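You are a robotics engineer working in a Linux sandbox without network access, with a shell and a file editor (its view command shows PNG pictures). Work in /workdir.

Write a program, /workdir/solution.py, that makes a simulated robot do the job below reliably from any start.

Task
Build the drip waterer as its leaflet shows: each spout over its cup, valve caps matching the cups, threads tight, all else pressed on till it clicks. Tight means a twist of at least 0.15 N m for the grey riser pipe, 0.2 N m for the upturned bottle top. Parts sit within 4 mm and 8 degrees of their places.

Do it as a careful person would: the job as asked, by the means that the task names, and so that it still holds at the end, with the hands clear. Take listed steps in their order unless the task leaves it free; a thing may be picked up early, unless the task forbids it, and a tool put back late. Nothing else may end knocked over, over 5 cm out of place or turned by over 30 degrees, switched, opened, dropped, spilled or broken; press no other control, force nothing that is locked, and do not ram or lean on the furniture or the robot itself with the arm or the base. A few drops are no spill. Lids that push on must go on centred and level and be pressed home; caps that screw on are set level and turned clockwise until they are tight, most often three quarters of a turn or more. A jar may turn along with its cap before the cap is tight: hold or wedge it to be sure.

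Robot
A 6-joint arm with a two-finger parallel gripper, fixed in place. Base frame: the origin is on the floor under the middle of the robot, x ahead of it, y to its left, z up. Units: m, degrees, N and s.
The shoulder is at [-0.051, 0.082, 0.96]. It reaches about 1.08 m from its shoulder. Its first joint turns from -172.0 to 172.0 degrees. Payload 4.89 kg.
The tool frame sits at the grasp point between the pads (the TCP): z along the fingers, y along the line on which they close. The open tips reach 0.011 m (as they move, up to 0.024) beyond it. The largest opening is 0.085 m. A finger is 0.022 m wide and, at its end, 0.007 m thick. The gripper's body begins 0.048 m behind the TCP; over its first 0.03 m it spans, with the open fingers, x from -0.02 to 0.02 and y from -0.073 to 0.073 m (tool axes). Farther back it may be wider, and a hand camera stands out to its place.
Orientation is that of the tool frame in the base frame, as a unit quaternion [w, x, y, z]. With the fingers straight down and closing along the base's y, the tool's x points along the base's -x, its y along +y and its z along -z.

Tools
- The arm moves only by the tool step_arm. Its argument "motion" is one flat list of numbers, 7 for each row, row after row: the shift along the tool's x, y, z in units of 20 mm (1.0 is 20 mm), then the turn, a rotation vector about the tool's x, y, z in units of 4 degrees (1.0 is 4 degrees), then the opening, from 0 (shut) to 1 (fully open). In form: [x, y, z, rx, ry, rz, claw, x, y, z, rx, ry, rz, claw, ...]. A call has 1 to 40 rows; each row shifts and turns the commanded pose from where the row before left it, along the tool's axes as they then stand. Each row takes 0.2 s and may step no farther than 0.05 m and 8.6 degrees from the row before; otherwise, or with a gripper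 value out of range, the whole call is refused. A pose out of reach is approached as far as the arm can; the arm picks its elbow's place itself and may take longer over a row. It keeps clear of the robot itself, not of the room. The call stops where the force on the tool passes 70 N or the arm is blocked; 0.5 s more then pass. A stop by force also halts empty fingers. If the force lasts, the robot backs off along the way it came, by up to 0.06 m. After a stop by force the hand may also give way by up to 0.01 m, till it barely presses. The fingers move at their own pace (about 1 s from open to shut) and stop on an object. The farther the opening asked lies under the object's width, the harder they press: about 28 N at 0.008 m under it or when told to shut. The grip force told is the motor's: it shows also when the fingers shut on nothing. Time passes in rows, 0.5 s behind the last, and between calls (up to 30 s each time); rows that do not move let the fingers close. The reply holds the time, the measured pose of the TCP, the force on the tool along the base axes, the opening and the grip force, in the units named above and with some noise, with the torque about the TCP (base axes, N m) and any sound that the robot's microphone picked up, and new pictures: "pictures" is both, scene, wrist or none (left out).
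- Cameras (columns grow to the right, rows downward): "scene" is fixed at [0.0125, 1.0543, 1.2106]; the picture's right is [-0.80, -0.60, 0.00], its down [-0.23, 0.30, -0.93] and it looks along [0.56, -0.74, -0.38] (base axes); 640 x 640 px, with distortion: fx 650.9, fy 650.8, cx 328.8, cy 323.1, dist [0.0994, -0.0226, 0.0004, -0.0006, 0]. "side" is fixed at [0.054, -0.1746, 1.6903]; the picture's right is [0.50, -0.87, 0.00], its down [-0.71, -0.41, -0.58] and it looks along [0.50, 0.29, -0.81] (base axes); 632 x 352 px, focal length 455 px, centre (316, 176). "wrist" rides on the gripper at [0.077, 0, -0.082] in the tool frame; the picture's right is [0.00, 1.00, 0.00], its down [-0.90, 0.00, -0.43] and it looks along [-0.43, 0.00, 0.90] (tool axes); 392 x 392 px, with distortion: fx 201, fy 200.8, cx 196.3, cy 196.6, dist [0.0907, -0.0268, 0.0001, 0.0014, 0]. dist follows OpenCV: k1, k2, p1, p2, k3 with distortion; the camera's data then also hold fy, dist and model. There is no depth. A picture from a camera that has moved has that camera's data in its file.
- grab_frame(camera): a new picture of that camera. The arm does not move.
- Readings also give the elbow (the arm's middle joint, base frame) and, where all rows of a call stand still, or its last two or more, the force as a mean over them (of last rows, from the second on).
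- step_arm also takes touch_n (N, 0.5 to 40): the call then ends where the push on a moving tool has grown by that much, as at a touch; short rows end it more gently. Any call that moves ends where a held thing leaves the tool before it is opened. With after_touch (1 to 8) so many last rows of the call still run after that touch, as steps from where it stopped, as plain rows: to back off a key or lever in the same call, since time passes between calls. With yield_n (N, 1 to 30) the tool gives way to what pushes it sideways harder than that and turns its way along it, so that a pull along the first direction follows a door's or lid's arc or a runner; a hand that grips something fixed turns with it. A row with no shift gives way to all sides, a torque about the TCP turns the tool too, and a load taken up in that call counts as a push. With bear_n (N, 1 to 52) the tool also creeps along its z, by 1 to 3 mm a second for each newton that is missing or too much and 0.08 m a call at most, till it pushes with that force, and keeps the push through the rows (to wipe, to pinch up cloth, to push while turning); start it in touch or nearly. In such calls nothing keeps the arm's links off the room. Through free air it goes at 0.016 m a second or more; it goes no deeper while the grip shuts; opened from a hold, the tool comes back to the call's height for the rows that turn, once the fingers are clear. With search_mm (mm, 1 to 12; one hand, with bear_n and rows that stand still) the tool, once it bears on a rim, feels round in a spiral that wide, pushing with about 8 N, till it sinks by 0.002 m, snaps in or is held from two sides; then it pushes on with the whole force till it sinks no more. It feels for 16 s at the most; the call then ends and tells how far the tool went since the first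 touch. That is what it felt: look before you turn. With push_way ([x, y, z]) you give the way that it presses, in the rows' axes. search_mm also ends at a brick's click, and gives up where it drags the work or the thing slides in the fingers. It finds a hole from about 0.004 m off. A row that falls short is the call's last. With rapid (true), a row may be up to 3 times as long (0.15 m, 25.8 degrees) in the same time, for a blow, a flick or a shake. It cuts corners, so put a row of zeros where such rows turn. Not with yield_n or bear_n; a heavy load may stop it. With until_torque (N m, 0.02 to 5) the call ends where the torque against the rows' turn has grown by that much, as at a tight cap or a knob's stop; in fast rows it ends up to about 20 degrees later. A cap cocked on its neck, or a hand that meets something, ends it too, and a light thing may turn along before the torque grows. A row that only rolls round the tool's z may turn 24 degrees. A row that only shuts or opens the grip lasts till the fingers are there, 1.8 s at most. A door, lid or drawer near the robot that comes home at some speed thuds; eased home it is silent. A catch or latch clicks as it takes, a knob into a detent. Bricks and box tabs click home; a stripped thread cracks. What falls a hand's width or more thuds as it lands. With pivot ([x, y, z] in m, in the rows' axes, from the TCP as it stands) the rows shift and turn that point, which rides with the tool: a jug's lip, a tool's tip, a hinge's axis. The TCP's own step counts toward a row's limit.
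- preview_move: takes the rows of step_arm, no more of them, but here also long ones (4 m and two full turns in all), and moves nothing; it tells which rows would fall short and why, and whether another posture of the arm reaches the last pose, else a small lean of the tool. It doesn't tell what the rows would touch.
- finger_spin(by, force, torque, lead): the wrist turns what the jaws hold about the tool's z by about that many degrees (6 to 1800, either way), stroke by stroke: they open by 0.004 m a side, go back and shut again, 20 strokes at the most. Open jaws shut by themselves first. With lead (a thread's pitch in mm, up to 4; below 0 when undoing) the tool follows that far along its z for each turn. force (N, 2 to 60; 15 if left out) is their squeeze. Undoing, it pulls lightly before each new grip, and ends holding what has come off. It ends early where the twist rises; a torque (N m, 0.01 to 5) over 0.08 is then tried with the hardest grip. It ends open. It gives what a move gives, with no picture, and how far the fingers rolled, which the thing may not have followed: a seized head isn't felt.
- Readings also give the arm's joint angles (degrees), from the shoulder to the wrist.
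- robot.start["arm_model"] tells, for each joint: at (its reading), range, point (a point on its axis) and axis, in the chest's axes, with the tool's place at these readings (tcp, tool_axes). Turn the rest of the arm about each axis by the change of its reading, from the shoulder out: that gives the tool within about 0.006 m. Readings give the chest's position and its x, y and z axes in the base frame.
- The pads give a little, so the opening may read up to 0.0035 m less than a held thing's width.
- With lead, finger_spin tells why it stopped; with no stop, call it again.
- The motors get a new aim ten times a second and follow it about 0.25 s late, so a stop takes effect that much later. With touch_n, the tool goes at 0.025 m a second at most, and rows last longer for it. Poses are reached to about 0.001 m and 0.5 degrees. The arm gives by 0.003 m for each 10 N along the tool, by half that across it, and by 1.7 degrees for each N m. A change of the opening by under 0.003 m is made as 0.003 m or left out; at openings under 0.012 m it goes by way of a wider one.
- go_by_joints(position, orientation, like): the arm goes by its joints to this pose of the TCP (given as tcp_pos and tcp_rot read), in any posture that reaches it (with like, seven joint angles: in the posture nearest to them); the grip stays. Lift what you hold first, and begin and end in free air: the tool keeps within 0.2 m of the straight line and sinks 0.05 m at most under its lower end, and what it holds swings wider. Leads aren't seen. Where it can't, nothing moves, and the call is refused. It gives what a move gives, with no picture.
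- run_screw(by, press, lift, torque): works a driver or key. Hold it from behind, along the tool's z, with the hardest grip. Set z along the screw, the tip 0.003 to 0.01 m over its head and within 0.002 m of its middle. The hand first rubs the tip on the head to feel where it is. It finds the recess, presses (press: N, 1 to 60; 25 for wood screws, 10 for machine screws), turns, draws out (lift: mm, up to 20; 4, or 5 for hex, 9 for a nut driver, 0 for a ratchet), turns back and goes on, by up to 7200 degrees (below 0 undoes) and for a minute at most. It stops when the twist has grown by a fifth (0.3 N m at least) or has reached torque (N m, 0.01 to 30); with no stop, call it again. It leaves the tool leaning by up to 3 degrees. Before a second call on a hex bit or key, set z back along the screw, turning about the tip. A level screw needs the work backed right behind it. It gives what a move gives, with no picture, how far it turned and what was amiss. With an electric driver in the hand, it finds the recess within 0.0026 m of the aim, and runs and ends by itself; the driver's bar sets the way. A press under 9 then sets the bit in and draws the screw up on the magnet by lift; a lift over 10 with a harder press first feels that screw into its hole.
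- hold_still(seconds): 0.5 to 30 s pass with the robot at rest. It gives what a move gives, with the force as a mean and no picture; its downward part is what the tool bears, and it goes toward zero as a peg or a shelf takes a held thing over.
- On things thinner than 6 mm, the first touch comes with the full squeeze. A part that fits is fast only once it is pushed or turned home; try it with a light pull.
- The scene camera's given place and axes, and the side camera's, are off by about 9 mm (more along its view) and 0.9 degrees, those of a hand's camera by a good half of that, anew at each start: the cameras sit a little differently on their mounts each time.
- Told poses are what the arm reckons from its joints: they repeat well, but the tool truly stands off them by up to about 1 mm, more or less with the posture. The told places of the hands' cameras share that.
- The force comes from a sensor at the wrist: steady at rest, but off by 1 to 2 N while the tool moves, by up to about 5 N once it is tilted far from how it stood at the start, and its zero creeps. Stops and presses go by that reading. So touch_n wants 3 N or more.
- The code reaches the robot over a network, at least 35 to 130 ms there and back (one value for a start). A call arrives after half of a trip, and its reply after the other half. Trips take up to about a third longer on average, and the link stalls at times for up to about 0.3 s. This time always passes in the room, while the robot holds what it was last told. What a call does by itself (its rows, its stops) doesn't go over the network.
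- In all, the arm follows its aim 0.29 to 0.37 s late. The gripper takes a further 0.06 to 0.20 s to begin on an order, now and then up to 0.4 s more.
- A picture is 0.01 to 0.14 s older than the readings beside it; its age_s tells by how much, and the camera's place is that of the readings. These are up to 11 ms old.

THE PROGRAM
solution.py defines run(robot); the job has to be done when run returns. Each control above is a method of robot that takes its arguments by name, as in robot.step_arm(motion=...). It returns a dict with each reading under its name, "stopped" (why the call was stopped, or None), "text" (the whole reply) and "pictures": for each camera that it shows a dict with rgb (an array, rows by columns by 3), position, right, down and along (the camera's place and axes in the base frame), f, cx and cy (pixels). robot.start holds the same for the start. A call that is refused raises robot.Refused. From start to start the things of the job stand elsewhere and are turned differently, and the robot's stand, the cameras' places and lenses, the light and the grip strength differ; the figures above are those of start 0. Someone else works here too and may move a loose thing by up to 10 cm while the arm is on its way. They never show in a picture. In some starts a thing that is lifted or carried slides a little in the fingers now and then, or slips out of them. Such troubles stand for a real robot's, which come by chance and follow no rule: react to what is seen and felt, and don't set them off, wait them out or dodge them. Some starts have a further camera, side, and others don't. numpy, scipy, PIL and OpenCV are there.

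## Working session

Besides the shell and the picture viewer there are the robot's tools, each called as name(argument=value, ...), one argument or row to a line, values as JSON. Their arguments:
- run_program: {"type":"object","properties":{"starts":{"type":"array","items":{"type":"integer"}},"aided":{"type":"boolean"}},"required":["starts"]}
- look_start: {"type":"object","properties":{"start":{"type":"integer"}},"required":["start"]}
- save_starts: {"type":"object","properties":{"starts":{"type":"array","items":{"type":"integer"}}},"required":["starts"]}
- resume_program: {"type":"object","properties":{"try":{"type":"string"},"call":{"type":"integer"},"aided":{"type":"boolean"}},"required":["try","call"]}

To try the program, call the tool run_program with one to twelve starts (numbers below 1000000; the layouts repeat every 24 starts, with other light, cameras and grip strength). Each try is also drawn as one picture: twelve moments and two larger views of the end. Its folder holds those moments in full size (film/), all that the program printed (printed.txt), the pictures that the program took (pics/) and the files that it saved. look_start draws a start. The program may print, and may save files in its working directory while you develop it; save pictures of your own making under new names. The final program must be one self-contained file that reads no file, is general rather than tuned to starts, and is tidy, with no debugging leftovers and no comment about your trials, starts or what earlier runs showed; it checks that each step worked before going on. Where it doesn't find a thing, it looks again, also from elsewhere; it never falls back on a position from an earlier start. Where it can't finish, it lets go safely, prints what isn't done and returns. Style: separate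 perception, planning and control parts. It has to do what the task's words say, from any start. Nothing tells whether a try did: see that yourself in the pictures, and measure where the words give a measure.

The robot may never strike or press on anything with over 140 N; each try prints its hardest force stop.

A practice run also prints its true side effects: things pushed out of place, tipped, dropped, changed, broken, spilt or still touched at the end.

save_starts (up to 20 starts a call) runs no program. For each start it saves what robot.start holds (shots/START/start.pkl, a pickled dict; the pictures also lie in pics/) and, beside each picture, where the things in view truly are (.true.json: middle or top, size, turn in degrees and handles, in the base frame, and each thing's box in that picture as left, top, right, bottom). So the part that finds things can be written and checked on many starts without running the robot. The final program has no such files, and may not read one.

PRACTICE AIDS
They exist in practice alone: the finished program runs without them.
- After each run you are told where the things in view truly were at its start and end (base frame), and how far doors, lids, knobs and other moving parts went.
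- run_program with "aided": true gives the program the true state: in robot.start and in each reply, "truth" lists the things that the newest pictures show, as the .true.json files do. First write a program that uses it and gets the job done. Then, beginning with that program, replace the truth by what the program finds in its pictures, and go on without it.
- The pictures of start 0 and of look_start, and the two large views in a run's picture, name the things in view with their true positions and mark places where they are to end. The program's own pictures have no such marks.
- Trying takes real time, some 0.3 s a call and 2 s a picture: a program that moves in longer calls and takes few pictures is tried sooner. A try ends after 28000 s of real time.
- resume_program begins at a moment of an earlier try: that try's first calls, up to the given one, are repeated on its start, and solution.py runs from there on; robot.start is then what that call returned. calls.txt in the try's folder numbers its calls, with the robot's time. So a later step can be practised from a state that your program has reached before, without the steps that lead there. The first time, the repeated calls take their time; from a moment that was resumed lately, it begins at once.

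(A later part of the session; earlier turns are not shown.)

run_program(
  starts=[53,56,57,58,63,64,65,66,67,68,69,71],
  aided=true,
)

```text
start 53: the program ran to its end; ended at 40 s after 31 calls; force stops 0; side effects: none; picture: runs/017_start53/film.png
truly, at the start (base frame, m): slate waterer base middle [0.665, 0.255, 0.749], turned -87.0 degrees; red succulent cup middle [0.547, -0.015, 0.757], turned 21.0 degrees; orange strainer middle [0.673, 0.638, 0.745], turned -170.0 degrees; blue succulent cup middle [0.497, 0.135, 0.757], turned -40.0 degrees; white succulent cup middle [0.46, 0.302, 0.757], turned 63.0 degrees; yellow succulent cup middle [0.447, 0.593, 0.757], turned -126.0 degrees; blue valve cap middle [0.53, 0.416, 0.73], turned 48.0 degrees; yellow valve cap middle [0.486, 0.475, 0.73], turned -163.0 degrees; copper spout middle [0.762, -0.11, 0.787], turned 176.0 degrees; copper spout middle [0.702, -0.106, 0.787], turned 176.0 degrees; copper spout middle [0.822, -0.114, 0.787], turned 176.0 degrees; white valve cap middle [0.446, 0.406, 0.73], turned -20.0 degrees; copper spout middle [0.882, -0.118, 0.787], turned 176.0 degrees; black drain cap middle [0.539, 0.212, 0.73], turned -67.0 degrees; grey riser pipe middle [0.596, 0.571, 0.735], turned 62.0 degrees; red valve cap middle [0.537, 0.342, 0.73], turned -146.0 degrees
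truly, at the end (base frame, m): slate waterer base middle [0.665, 0.255, 0.749], turned -87.0 degrees; red succulent cup middle [0.547, -0.015, 0.757], turned 21.0 degrees; orange strainer middle [0.673, 0.638, 0.745], turned -170.0 degrees; blue succulent cup middle [0.497, 0.135, 0.757], turned -40.0 degrees; white succulent cup middle [0.46, 0.302, 0.757], turned 63.0 degrees; yellow succulent cup middle [0.447, 0.593, 0.757], turned -126.0 degrees; blue valve cap middle [0.53, 0.416, 0.73], turned 48.0 degrees; yellow valve cap middle [0.486, 0.475, 0.73], turned -163.0 degrees; copper spout middle [0.762, -0.11, 0.787], turned 176.0 degrees; copper spout middle [0.702, -0.106, 0.787], turned 176.0 degrees; copper spout middle [0.822, -0.114, 0.787], turned 176.0 degrees; white valve cap middle [0.446, 0.406, 0.73], turned -20.0 degrees; copper spout middle [0.882, -0.118, 0.787], turned 176.0 degrees; black drain cap middle [0.539, 0.212, 0.73], turned -67.0 degrees; grey riser pipe middle [0.596, 0.571, 0.735], turned 62.0 degrees; red valve cap middle [0.537, 0.342, 0.73], turned -146.0 degrees

start 56: the program ran to its end; ended at 39 s after 31 calls; force stops 0; side effects: none; picture: runs/017_start56/film.png
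truly, at the start (base frame, m): slate waterer base middle [0.705, 0.25, 0.749], turned -90.0 degrees; red succulent cup middle [0.531, 0.177, 0.757], turned 41.0 degrees; orange strainer middle [0.547, 0.447, 0.74], turned 20.0 degrees; blue succulent cup middle [0.502, -0.07, 0.757], turned -89.0 degrees; white succulent cup middle [0.487, 0.529, 0.757], turned 171.0 degrees; yellow succulent cup middle [0.673, 0.656, 0.757], turned 130.0 degrees; blue valve cap middle [0.505, 0.392, 0.73], turned 131.0 degrees; yellow valve cap middle [0.516, 0.046, 0.73], turned 9.0 degrees; copper spout middle [0.806, -0.1, 0.787], turned 175.0 degrees; copper spout middle [0.746, -0.095, 0.787], turned 175.0 degrees; copper spout middle [0.866, -0.105, 0.787], turned 175.0 degrees; white valve cap middle [0.577, 0.25, 0.73], turned 84.0 degrees; copper spout middle [0.925, -0.111, 0.787], turned 175.0 degrees; black drain cap middle [0.589, 0.44, 0.73], turned 104.0 degrees; grey riser pipe middle [0.589, 0.552, 0.735], turned -88.0 degrees; red valve cap middle [0.903, 0.224, 0.73], turned 46.0 degrees
truly, at the end (base frame, m): slate waterer base middle [0.705, 0.25, 0.749], turned -90.0 degrees; red succulent cup middle [0.531, 0.177, 0.757], turned 41.0 degrees; orange strainer middle [0.547, 0.447, 0.74], turned 20.0 degrees; blue succulent cup middle [0.502, -0.07, 0.757], turned -89.0 degrees; white succulent cup middle [0.487, 0.529, 0.757], turned 171.0 degrees; yellow succulent cup middle [0.673, 0.656, 0.757], turned 130.0 degrees; blue valve cap middle [0.505, 0.392, 0.73], turned 131.0 degrees; yellow valve cap middle [0.516, 0.046, 0.73], turned 9.0 degrees; copper spout middle [0.806, -0.1, 0.787], turned 175.0 degrees; copper spout middle [0.746, -0.095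, 0.787], turned 175.0 degrees; copper spout middle [0.866, -0.105, 0.787], turned 175.0 degrees; white valve cap middle [0.577, 0.25, 0.73], turned 84.0 degrees; copper spout middle [0.925, -0.111, 0.787], turned 175.0 degrees; black drain cap middle [0.589, 0.44, 0.73], turned 104.0 degrees; grey riser pipe middle [0.589, 0.552, 0.735], turned -88.0 degrees; red valve cap middle [0.903, 0.224, 0.73], turned 46.0 degrees

start 57: the program ran to its end; ended at 41 s after 31 calls; force stops 0; side effects: none; picture: runs/017_start57/film.png
truly, at the start (base frame, m): slate waterer base middle [0.648, 0.169, 0.749], turned -92.0 degrees; red succulent cup middle [0.487, -0.084, 0.757], turned -81.0 degrees; orange strainer middle [0.56, 0.598, 0.74], turned -174.0 degrees; blue succulent cup middle [0.476, -0.194, 0.757], turned -115.0 degrees; white succulent cup middle [0.568, 0.491, 0.757], turned 126.0 degrees; yellow succulent cup middle [0.455, 0.559, 0.757], turned 80.0 degrees; blue valve cap middle [0.523, 0.409, 0.73], turned 176.0 degrees; yellow valve cap middle [0.821, 0.172, 0.73], turned 69.0 degrees; copper spout middle [0.692, -0.166, 0.787], turned -180.0 degrees; copper spout middle [0.632, -0.166, 0.787], turned -180.0 degrees; copper spout middle [0.752, -0.166, 0.787], turned -180.0 degrees; white valve cap middle [0.492, 0.267, 0.73], turned -8.0 degrees; copper spout middle [0.812, -0.165, 0.787], turned -180.0 degrees; black drain cap middle [0.405, 0.28, 0.73], turned -28.0 degrees; grey riser pipe middle [0.427, 0.343, 0.735], turned 8.0 degrees; red valve cap middle [0.479, 0.115, 0.73], turned 116.0 degrees
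truly, at the end (base frame, m): slate waterer base middle [0.648, 0.169, 0.749], turned -92.0 degrees; red succulent cup middle [0.487, -0.084, 0.757], turned -81.0 degrees; orange strainer middle [0.56, 0.598, 0.74], turned -174.0 degrees; blue succulent cup middle [0.476, -0.194, 0.757], turned -115.0 degrees; white succulent cup middle [0.568, 0.491, 0.757], turned 126.0 degrees; yellow succulent cup middle [0.455, 0.559, 0.757], turned 80.0 degrees; blue valve cap middle [0.523, 0.409, 0.73], turned 176.0 degrees; yellow valve cap middle [0.821, 0.172, 0.73], turned 69.0 degrees; copper spout middle [0.692, -0.166, 0.787], turned -180.0 degrees; copper spout middle [0.632, -0.166, 0.787], turned -180.0 degrees; copper spout middle [0.752, -0.166, 0.787], turned -180.0 degrees; white valve cap middle [0.492, 0.267, 0.73], turned -8.0 degrees; copper spout middle [0.812, -0.165, 0.787], turned -180.0 degrees; black drain cap middle [0.405, 0.28, 0.73], turned -28.0 degrees; grey riser pipe middle [0.427, 0.343, 0.735], turned 8.0 degrees; red valve cap middle [0.479, 0.115, 0.73], turned 116.0 degrees

start 58: the program ran to its end; ended at 43 s after 31 calls; force stops 0; side effects: none; picture: runs/017_start58/film.png
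truly, at the start (base frame, m): slate waterer base middle [0.583, 0.233, 0.749], turned -95.0 degrees; red succulent cup middle [0.407, 0.098, 0.757], turned 136.0 degrees; orange strainer middle [0.463, 0.397, 0.74], turned -78.0 degrees; blue succulent cup middle [0.447, -0.116, 0.757], turned 114.0 degrees; white succulent cup middle [0.406, 0.522, 0.757], turned 152.0 degrees; yellow succulent cup middle [0.458, 0.62, 0.757], turned -169.0 degrees; blue valve cap middle [0.362, 0.285, 0.73], turned -25.0 degrees; yellow valve cap middle [0.401, 0.331, 0.73], turned 149.0 degrees; copper spout middle [0.613, -0.112, 0.787], turned -172.0 degrees; copper spout middle [0.553, -0.12, 0.787], turned -172.0 degrees; copper spout middle [0.672, -0.104, 0.787], turned -172.0 degrees; white valve cap middle [0.745, 0.263, 0.73], turned 48.0 degrees; copper spout middle [0.732, -0.095, 0.787], turned -172.0 degrees; black drain cap middle [0.779, 0.116, 0.73], turned 46.0 degrees; grey riser pipe middle [0.664, 0.48, 0.735], turned -27.0 degrees; red valve cap middle [0.413, 0.194, 0.73], turned 14.0 degrees
truly, at the end (base frame, m): slate waterer base middle [0.583, 0.233, 0.749], turned -95.0 degrees; red succulent cup middle [0.407, 0.098, 0.757], turned 136.0 degrees; orange strainer middle [0.463, 0.397, 0.74], turned -78.0 degrees; blue succulent cup middle [0.447, -0.116, 0.757], turned 114.0 degrees; white succulent cup middle [0.406, 0.522, 0.757], turned 152.0 degrees; yellow succulent cup middle [0.458, 0.62, 0.757], turned -169.0 degrees; blue valve cap middle [0.362, 0.285, 0.73], turned -25.0 degrees; yellow valve cap middle [0.401, 0.331, 0.73], turned 149.0 degrees; copper spout middle [0.613, -0.112, 0.787], turned -172.0 degrees; copper spout middle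 [0.553, -0.12, 0.787], turned -172.0 degrees; copper spout middle [0.672, -0.104, 0.787], turned -172.0 degrees; white valve cap middle [0.745, 0.263, 0.73], turned 48.0 degrees; copper spout middle [0.732, -0.095, 0.787], turned -172.0 degrees; black drain cap middle [0.779, 0.116, 0.73], turned 46.0 degrees; grey riser pipe middle [0.664, 0.48, 0.735], turned -27.0 degrees; red valve cap middle [0.413, 0.194, 0.73], turned 14.0 degrees

start 63: the program ran to its end; ended at 40 s after 31 calls; force stops 0; side effects: none; picture: runs/017_start63/film.png
truly, at the start (base frame, m): slate waterer base middle [0.655, 0.32, 0.749], turned -93.0 degrees; red succulent cup middle [0.474, 0.113, 0.757], turned 81.0 degrees; orange strainer middle [0.4, 0.742, 0.74], turned -58.0 degrees; blue succulent cup middle [0.885, 0.274, 0.757], turned -5.0 degrees; white succulent cup middle [0.5, 0.588, 0.757], turned 0.0 degrees; yellow succulent cup middle [0.616, 0.578, 0.757], turned 94.0 degrees; blue valve cap middle [0.449, 0.408, 0.73], turned 150.0 degrees; yellow valve cap middle [0.503, 0.484, 0.73], turned 171.0 degrees; copper spout middle [0.662, -0.004, 0.787], turned -174.0 degrees; copper spout middle [0.602, -0.011, 0.787], turned -174.0 degrees; copper spout middle [0.721, 0.003, 0.787], turned -174.0 degrees; white valve cap middle [0.495, 0.365, 0.73], turned 92.0 degrees; copper spout middle [0.781, 0.01, 0.787], turned -174.0 degrees; black drain cap middle [0.856, 0.339, 0.73], turned -27.0 degrees; grey riser pipe middle [0.595, 0.836, 0.735], turned -118.0 degrees; red valve cap middle [0.453, 0.713, 0.73], turned 151.0 degrees
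truly, at the end (base frame, m): slate waterer base middle [0.655, 0.32, 0.749], turned -93.0 degrees; red succulent cup middle [0.474, 0.113, 0.757], turned 81.0 degrees; orange strainer middle [0.4, 0.742, 0.74], turned -58.0 degrees; blue succulent cup middle [0.885, 0.274, 0.757], turned -5.0 degrees; white succulent cup middle [0.5, 0.588, 0.757], turned 0.0 degrees; yellow succulent cup middle [0.616, 0.578, 0.757], turned 94.0 degrees; blue valve cap middle [0.449, 0.408, 0.73], turned 150.0 degrees; yellow valve cap middle [0.503, 0.484, 0.73], turned 171.0 degrees; copper spout middle [0.662, -0.004, 0.787], turned -174.0 degrees; copper spout middle [0.602, -0.011, 0.787], turned -174.0 degrees; copper spout middle [0.721, 0.003, 0.787], turned -174.0 degrees; white valve cap middle [0.495, 0.365, 0.73], turned 92.0 degrees; copper spout middle [0.781, 0.01, 0.787], turned -174.0 degrees; black drain cap middle [0.856, 0.339, 0.73], turned -27.0 degrees; grey riser pipe middle [0.595, 0.836, 0.735], turned -118.0 degrees; red valve cap middle [0.453, 0.713, 0.73], turned 151.0 degrees

start 64: the program ran to its end; ended at 42 s after 31 calls; force stops 0; side effects: none; picture: runs/017_start64/film.png
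truly, at the start (base frame, m): slate waterer base middle [0.562, 0.215, 0.749], turned -90.0 degrees; red succulent cup middle [0.775, 0.091, 0.757], turned 52.0 degrees; orange strainer middle [0.492, 0.729, 0.74], turned -52.0 degrees; blue succulent cup middle [0.407, -0.017, 0.757], turned -160.0 degrees; white succulent cup middle [0.456, 0.527, 0.757], turned -133.0 degrees; yellow succulent cup middle [0.349, 0.606, 0.757], turned -88.0 degrees; blue valve cap middle [0.431, 0.323, 0.73], turned -103.0 degrees; yellow valve cap middle [0.416, 0.094, 0.73], turned 69.0 degrees; copper spout middle [0.615, -0.104, 0.787], turned -173.0 degrees; copper spout middle [0.556, -0.112, 0.787], turned -173.0 degrees; copper spout middle [0.675, -0.097, 0.787], turned -173.0 degrees; white valve cap middle [0.31, 0.445, 0.73], turned -19.0 degrees; copper spout middle [0.734, -0.089, 0.787], turned -173.0 degrees; black drain cap middle [0.325, -0.045, 0.73], turned -70.0 degrees; grey riser pipe middle [0.416, 0.412, 0.735], turned -102.0 degrees; red valve cap middle [0.322, 0.38, 0.73], turned -136.0 degrees
truly, at the end (base frame, m): slate waterer base middle [0.562, 0.215, 0.749], turned -90.0 degrees; red succulent cup middle [0.775, 0.091, 0.757], turned 52.0 degrees; orange strainer middle [0.492, 0.729, 0.74], turned -52.0 degrees; blue succulent cup middle [0.407, -0.017, 0.757], turned -160.0 degrees; white succulent cup middle [0.456, 0.527, 0.757], turned -133.0 degrees; yellow succulent cup middle [0.349, 0.606, 0.757], turned -88.0 degrees; blue valve cap middle [0.431, 0.323, 0.73], turned -103.0 degrees; yellow valve cap middle [0.416, 0.094, 0.73], turned 69.0 degrees; copper spout middle [0.615, -0.104, 0.787], turned -173.0 degrees; copper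 spout middle [0.556, -0.112, 0.787], turned -173.0 degrees; copper spout middle [0.675, -0.097, 0.787], turned -173.0 degrees; white valve cap middle [0.31, 0.445, 0.73], turned -19.0 degrees; copper spout middle [0.734, -0.089, 0.787], turned -173.0 degrees; black drain cap middle [0.325, -0.045, 0.73], turned -70.0 degrees; grey riser pipe middle [0.416, 0.412, 0.735], turned -102.0 degrees; red valve cap middle [0.322, 0.38, 0.73], turned -136.0 degrees

start 65: the program ran to its end; ended at 40 s after 31 calls; force stops 0; side effects: none; picture: runs/017_start65/film.png
truly, at the start (base frame, m): slate waterer base middle [0.564, 0.295, 0.749], turned -92.0 degrees; red succulent cup middle [0.392, 0.275, 0.757], turned 160.0 degrees; orange strainer middle [0.464, 0.533, 0.74], turned -3.0 degrees; blue succulent cup middle [0.411, 0.041, 0.757], turned -124.0 degrees; white succulent cup middle [0.385, 0.529, 0.757], turned -147.0 degrees; yellow succulent cup middle [0.478, 0.795, 0.757], turned 112.0 degrees; blue valve cap middle [0.32, 0.674, 0.73], turned 106.0 degrees; yellow valve cap middle [0.317, 0.191, 0.73], turned -29.0 degrees; copper spout middle [0.592, -0.051, 0.787], turned -170.0 degrees; copper spout middle [0.533, -0.061, 0.787], turned -170.0 degrees; copper spout middle [0.651, -0.04, 0.787], turned -170.0 degrees; white valve cap middle [0.31, 0.13, 0.73], turned 102.0 degrees; copper spout middle [0.711, -0.03, 0.787], turned -170.0 degrees; black drain cap middle [0.757, 0.268, 0.73], turned -101.0 degrees; grey riser pipe middle [0.594, 0.805, 0.735], turned 158.0 degrees; red valve cap middle [0.515, 0.575, 0.73], turned 103.0 degrees
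truly, at the end (base frame, m): slate waterer base middle [0.564, 0.295, 0.749], turned -92.0 degrees; red succulent cup middle [0.392, 0.275, 0.757], turned 160.0 degrees; orange strainer middle [0.464, 0.533, 0.74], turned -3.0 degrees; blue succulent cup middle [0.411, 0.041, 0.757], turned -124.0 degrees; white succulent cup middle [0.385, 0.529, 0.757], turned -147.0 degrees; yellow succulent cup middle [0.478, 0.795, 0.757], turned 112.0 degrees; blue valve cap middle [0.32, 0.674, 0.73], turned 106.0 degrees; yellow valve cap middle [0.317, 0.191, 0.73], turned -29.0 degrees; copper spout middle [0.592, -0.051, 0.787], turned -170.0 degrees; copper spout middle [0.533, -0.061, 0.787], turned -170.0 degrees; copper spout middle [0.651, -0.04, 0.787], turned -170.0 degrees; white valve cap middle [0.31, 0.13, 0.73], turned 102.0 degrees; copper spout middle [0.711, -0.03, 0.787], turned -170.0 degrees; black drain cap middle [0.757, 0.268, 0.73], turned -101.0 degrees; grey riser pipe middle [0.594, 0.805, 0.735], turned 158.0 degrees; red valve cap middle [0.515, 0.575, 0.73], turned 103.0 degrees

start 66: the program ran to its end; ended at 46 s after 31 calls; force stops 0; side effects: none; picture: runs/017_start66/film.png
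truly, at the start (base frame, m): slate waterer base middle [0.552, 0.406, 0.749], turned -86.0 degrees; red succulent cup middle [0.354, 0.432, 0.757], turned 125.0 degrees; orange strainer middle [0.649, 0.636, 0.74], turned 89.0 degrees; blue succulent cup middle [0.333, 0.108, 0.757], turned -112.0 degrees; white succulent cup middle [0.391, 0.704, 0.757], turned 141.0 degrees; yellow succulent cup middle [0.496, 0.681, 0.757], turned -177.0 degrees; blue valve cap middle [0.352, 0.601, 0.73], turned 45.0 degrees; yellow valve cap middle [0.42, 0.127, 0.73], turned -19.0 degrees; copper spout middle [0.657, 0.03, 0.787], turned -151.0 degrees; copper spout middle [0.604, 0.001, 0.787], turned -151.0 degrees; copper spout middle [0.709, 0.059, 0.787], turned -151.0 degrees; white valve cap middle [0.396, 0.202, 0.73], turned 141.0 degrees; copper spout middle [0.761, 0.089, 0.787], turned -151.0 degrees; black drain cap middle [0.424, 0.423, 0.73], turned -17.0 degrees; grey riser pipe middle [0.54, 0.837, 0.735], turned 43.0 degrees; red valve cap middle [0.345, 0.513, 0.73], turned -141.0 degrees
truly, at the end (base frame, m): slate waterer base middle [0.552, 0.406, 0.749], turned -86.0 degrees; red succulent cup middle [0.354, 0.432, 0.757], turned 125.0 degrees; orange strainer middle [0.649, 0.636, 0.74], turned 89.0 degrees; blue succulent cup middle [0.333, 0.108, 0.757], turned -112.0 degrees; white succulent cup middle [0.391, 0.704, 0.757], turned 141.0 degrees; yellow succulent cup middle [0.496, 0.681, 0.757], turned -177.0 degrees; blue valve cap middle [0.352, 0.601, 0.73], turned 45.0 degrees; yellow valve cap middle [0.42, 0.127, 0.73], turned -19.0 degrees; copper spout middle [0.657, 0.03, 0.787], turned -151.0 degrees; copper spout middle [0.604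, 0.001, 0.787], turned -151.0 degrees; copper spout middle [0.709, 0.059, 0.787], turned -151.0 degrees; white valve cap middle [0.396, 0.202, 0.73], turned 141.0 degrees; copper spout middle [0.761, 0.089, 0.787], turned -151.0 degrees; black drain cap middle [0.424, 0.423, 0.73], turned -17.0 degrees; grey riser pipe middle [0.54, 0.837, 0.735], turned 43.0 degrees; red valve cap middle [0.345, 0.513, 0.73], turned -141.0 degrees

start 67: the program ran to its end; ended at 41 s after 31 calls; force stops 0; side effects: none; picture: runs/017_start67/film.png
truly, at the start (base frame, m): slate waterer base middle [0.523, 0.38, 0.749], turned -90.0 degrees; red succulent cup middle [0.34, 0.245, 0.757], turned -25.0 degrees; orange strainer middle [0.408, 0.698, 0.728], turned -141.0 degrees; blue succulent cup middle [0.309, 0.031, 0.757], turned -133.0 degrees; white succulent cup middle [0.382, 0.655, 0.757], turned -138.0 degrees; yellow succulent cup middle [0.493, 0.915, 0.757], turned 148.0 degrees; blue valve cap middle [0.349, 0.528, 0.73], turned 19.0 degrees; yellow valve cap middle [0.332, 0.424, 0.73], turned -32.0 degrees; copper spout middle [0.558, 0.024, 0.787], turned -173.0 degrees; copper spout middle [0.499, 0.017, 0.787], turned -173.0 degrees; copper spout middle [0.618, 0.031, 0.787], turned -173.0 degrees; white valve cap middle [0.272, 0.423, 0.73], turned -59.0 degrees; copper spout middle [0.678, 0.039, 0.787], turned -173.0 degrees; black drain cap middle [0.415, 0.447, 0.73], turned -98.0 degrees; grey riser pipe middle [0.334, 0.83, 0.735], turned -177.0 degrees; red valve cap middle [0.34, 0.751, 0.73], turned 162.0 degrees
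truly, at the end (base frame, m): slate waterer base middle [0.523, 0.38, 0.749], turned -90.0 degrees; red succulent cup middle [0.34, 0.245, 0.757], turned -25.0 degrees; orange strainer middle [0.408, 0.698, 0.728], turned -141.0 degrees; blue succulent cup middle [0.309, 0.031, 0.757], turned -133.0 degrees; white succulent cup middle [0.382, 0.655, 0.757], turned -138.0 degrees; yellow succulent cup middle [0.493, 0.915, 0.757], turned 148.0 degrees; blue valve cap middle [0.349, 0.528, 0.73], turned 19.0 degrees; yellow valve cap middle [0.332, 0.424, 0.73], turned -32.0 degrees; copper spout middle [0.558, 0.024, 0.787], turned -173.0 degrees; copper spout middle [0.499, 0.017, 0.787], turned -173.0 degrees; copper spout middle [0.618, 0.031, 0.787], turned -173.0 degrees; white valve cap middle [0.272, 0.423, 0.73], turned -59.0 degrees; copper spout middle [0.678, 0.039, 0.787], turned -173.0 degrees; black drain cap middle [0.415, 0.447, 0.73], turned -98.0 degrees; grey riser pipe middle [0.334, 0.83, 0.735], turned -177.0 degrees; red valve cap middle [0.34, 0.751, 0.73], turned 162.0 degrees

start 68: the program ran to its end; ended at 38 s after 31 calls; force stops 0; side effects: none; picture: runs/017_start68/film.png
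truly, at the start (base frame, m): slate waterer base middle [0.612, 0.348, 0.749], turned -178.0 degrees; red succulent cup middle [0.327, 0.436, 0.757], turned 75.0 degrees; orange strainer middle [0.397, 0.594, 0.74], turned 77.0 degrees; blue succulent cup middle [0.397, -0.037, 0.757], turned -163.0 degrees; white succulent cup middle [0.33, 0.554, 0.757], turned -66.0 degrees; yellow succulent cup middle [0.39, 0.896, 0.757], turned 16.0 degrees; blue valve cap middle [0.544, 0.584, 0.73], turned 26.0 degrees; yellow valve cap middle [0.498, 0.588, 0.73], turned -15.0 degrees; copper spout middle [0.588, 0.106, 0.787], turned -164.0 degrees; copper spout middle [0.53, 0.089, 0.787], turned -164.0 degrees; copper spout middle [0.645, 0.123, 0.787], turned -164.0 degrees; white valve cap middle [0.259, 0.703, 0.73], turned -128.0 degrees; copper spout middle [0.703, 0.14, 0.787], turned -164.0 degrees; black drain cap middle [0.274, 0.084, 0.73], turned 89.0 degrees; grey riser pipe middle [0.42, 0.806, 0.735], turned 7.0 degrees; red valve cap middle [0.318, 0.35, 0.73], turned 55.0 degrees
truly, at the end (base frame, m): slate waterer base middle [0.612, 0.348, 0.749], turned -178.0 degrees; red succulent cup middle [0.327, 0.436, 0.757], turned 75.0 degrees; orange strainer middle [0.397, 0.594, 0.74], turned 77.0 degrees; blue succulent cup middle [0.397, -0.037, 0.757], turned -163.0 degrees; white succulent cup middle [0.33, 0.554, 0.757], turned -66.0 degrees; yellow succulent cup middle [0.39, 0.896, 0.757], turned 16.0 degrees; blue valve cap middle [0.544, 0.584, 0.73], turned 26.0 degrees; yellow valve cap middle [0.498, 0.588, 0.73], turned -15.0 degrees; copper spout middle [0.588, 0.106, 0.787], turned -164.0 degrees; copper spout middle [0.53, 0.089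, 0.787], turned -164.0 degrees; copper spout middle [0.645, 0.123, 0.787], turned -164.0 degrees; white valve cap middle [0.259, 0.703, 0.73], turned -128.0 degrees; copper spout middle [0.703, 0.14, 0.787], turned -164.0 degrees; black drain cap middle [0.274, 0.084, 0.73], turned 89.0 degrees; grey riser pipe middle [0.42, 0.806, 0.735], turned 7.0 degrees; red valve cap middle [0.318, 0.35, 0.73], turned 55.0 degrees

start 69: the program ran to its end; ended at 43 s after 31 calls; force stops 0; side effects: none; picture: runs/017_start69/film.png
truly, at the start (base frame, m): slate waterer base middle [0.555, 0.35, 0.749], turned -90.0 degrees; red succulent cup middle [0.348, 0.159, 0.757], turned 12.0 degrees; orange strainer middle [0.532, 0.774, 0.74], turned -139.0 degrees; blue succulent cup middle [0.36, -0.045, 0.757], turned 172.0 degrees; white succulent cup middle [0.402, 0.589, 0.757], turned -149.0 degrees; yellow succulent cup middle [0.513, 0.648, 0.757], turned -109.0 degrees; blue valve cap middle [0.348, 0.27, 0.73], turned 57.0 degrees; yellow valve cap middle [0.444, 0.28, 0.73], turned 99.0 degrees; copper spout middle [0.606, -0.015, 0.787], turned 177.0 degrees; copper spout middle [0.546, -0.012, 0.787], turned 177.0 degrees; copper spout middle [0.665, -0.019, 0.787], turned 177.0 degrees; white valve cap middle [0.376, 0.513, 0.73], turned -31.0 degrees; copper spout middle [0.725, -0.022, 0.787], turned 177.0 degrees; black drain cap middle [0.693, 0.216, 0.73], turned 135.0 degrees; grey riser pipe middle [0.387, 0.447, 0.735], turned 4.0 degrees; red valve cap middle [0.393, 0.678, 0.73], turned -71.0 degrees
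truly, at the end (base frame, m): slate waterer base middle [0.555, 0.35, 0.749], turned -90.0 degrees; red succulent cup middle [0.348, 0.159, 0.757], turned 12.0 degrees; orange strainer middle [0.532, 0.774, 0.74], turned -139.0 degrees; blue succulent cup middle [0.36, -0.045, 0.757], turned 172.0 degrees; white succulent cup middle [0.402, 0.589, 0.757], turned -149.0 degrees; yellow succulent cup middle [0.513, 0.648, 0.757], turned -109.0 degrees; blue valve cap middle [0.348, 0.27, 0.73], turned 57.0 degrees; yellow valve cap middle [0.444, 0.28, 0.73], turned 99.0 degrees; copper spout middle [0.606, -0.015, 0.787], turned 177.0 degrees; copper spout middle [0.546, -0.012, 0.787], turned 177.0 degrees; copper spout middle [0.665, -0.019, 0.787], turned 177.0 degrees; white valve cap middle [0.376, 0.513, 0.73], turned -31.0 degrees; copper spout middle [0.725, -0.022, 0.787], turned 177.0 degrees; black drain cap middle [0.693, 0.216, 0.73], turned 135.0 degrees; grey riser pipe middle [0.387, 0.447, 0.735], turned 4.0 degrees; red valve cap middle [0.393, 0.678, 0.73], turned -71.0 degrees

start 71: the program ran to its end; ended at 42 s after 31 calls; force stops 0; side effects: none; picture: runs/017_start71/film.png
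truly, at the start (base frame, m): slate waterer base middle [0.723, 0.199, 0.749], turned -177.0 degrees; red succulent cup middle [0.474, 0.038, 0.757], turned 12.0 degrees; orange strainer middle [0.512, 0.526, 0.728], turned 74.0 degrees; blue succulent cup middle [0.46, -0.062, 0.757], turned 147.0 degrees; white succulent cup middle [0.442, 0.557, 0.757], turned -141.0 degrees; yellow succulent cup middle [0.519, 0.41, 0.757], turned -26.0 degrees; blue valve cap middle [0.721, 0.449, 0.73], turned 98.0 degrees; yellow valve cap middle [0.801, 0.077, 0.73], turned 128.0 degrees; copper spout middle [0.667, -0.051, 0.787], turned -179.0 degrees; copper spout middle [0.607, -0.052, 0.787], turned -179.0 degrees; copper spout middle [0.727, -0.05, 0.787], turned -179.0 degrees; white valve cap middle [0.517, 0.502, 0.73], turned -8.0 degrees; copper spout middle [0.787, -0.049, 0.787], turned -179.0 degrees; black drain cap middle [0.697, 0.324, 0.73], turned 35.0 degrees; grey riser pipe middle [0.638, 0.427, 0.735], turned 103.0 degrees; red valve cap middle [0.507, 0.634, 0.73], turned -162.0 degrees
truly, at the end (base frame, m): slate waterer base middle [0.723, 0.199, 0.749], turned -177.0 degrees; red succulent cup middle [0.474, 0.038, 0.757], turned 12.0 degrees; orange strainer middle [0.512, 0.526, 0.728], turned 74.0 degrees; blue succulent cup middle [0.46, -0.062, 0.757], turned 147.0 degrees; white succulent cup middle [0.442, 0.557, 0.757], turned -141.0 degrees; yellow succulent cup middle [0.519, 0.41, 0.757], turned -26.0 degrees; blue valve cap middle [0.721, 0.449, 0.73], turned 98.0 degrees; yellow valve cap middle [0.801, 0.077, 0.73], turned 128.0 degrees; copper spout middle [0.667, -0.051, 0.787], turned -179.0 degrees; copper spout middle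 [0.607, -0.052, 0.787], turned -179.0 degrees; copper spout middle [0.727, -0.05, 0.787], turned -179.0 degrees; white valve cap middle [0.517, 0.502, 0.73], turned -8.0 degrees; copper spout middle [0.787, -0.049, 0.787], turned -179.0 degrees; black drain cap middle [0.697, 0.324, 0.73], turned 35.0 degrees; grey riser pipe middle [0.638, 0.427, 0.735], turned 103.0 degrees; red valve cap middle [0.507, 0.634, 0.73], turned -162.0 degrees
```

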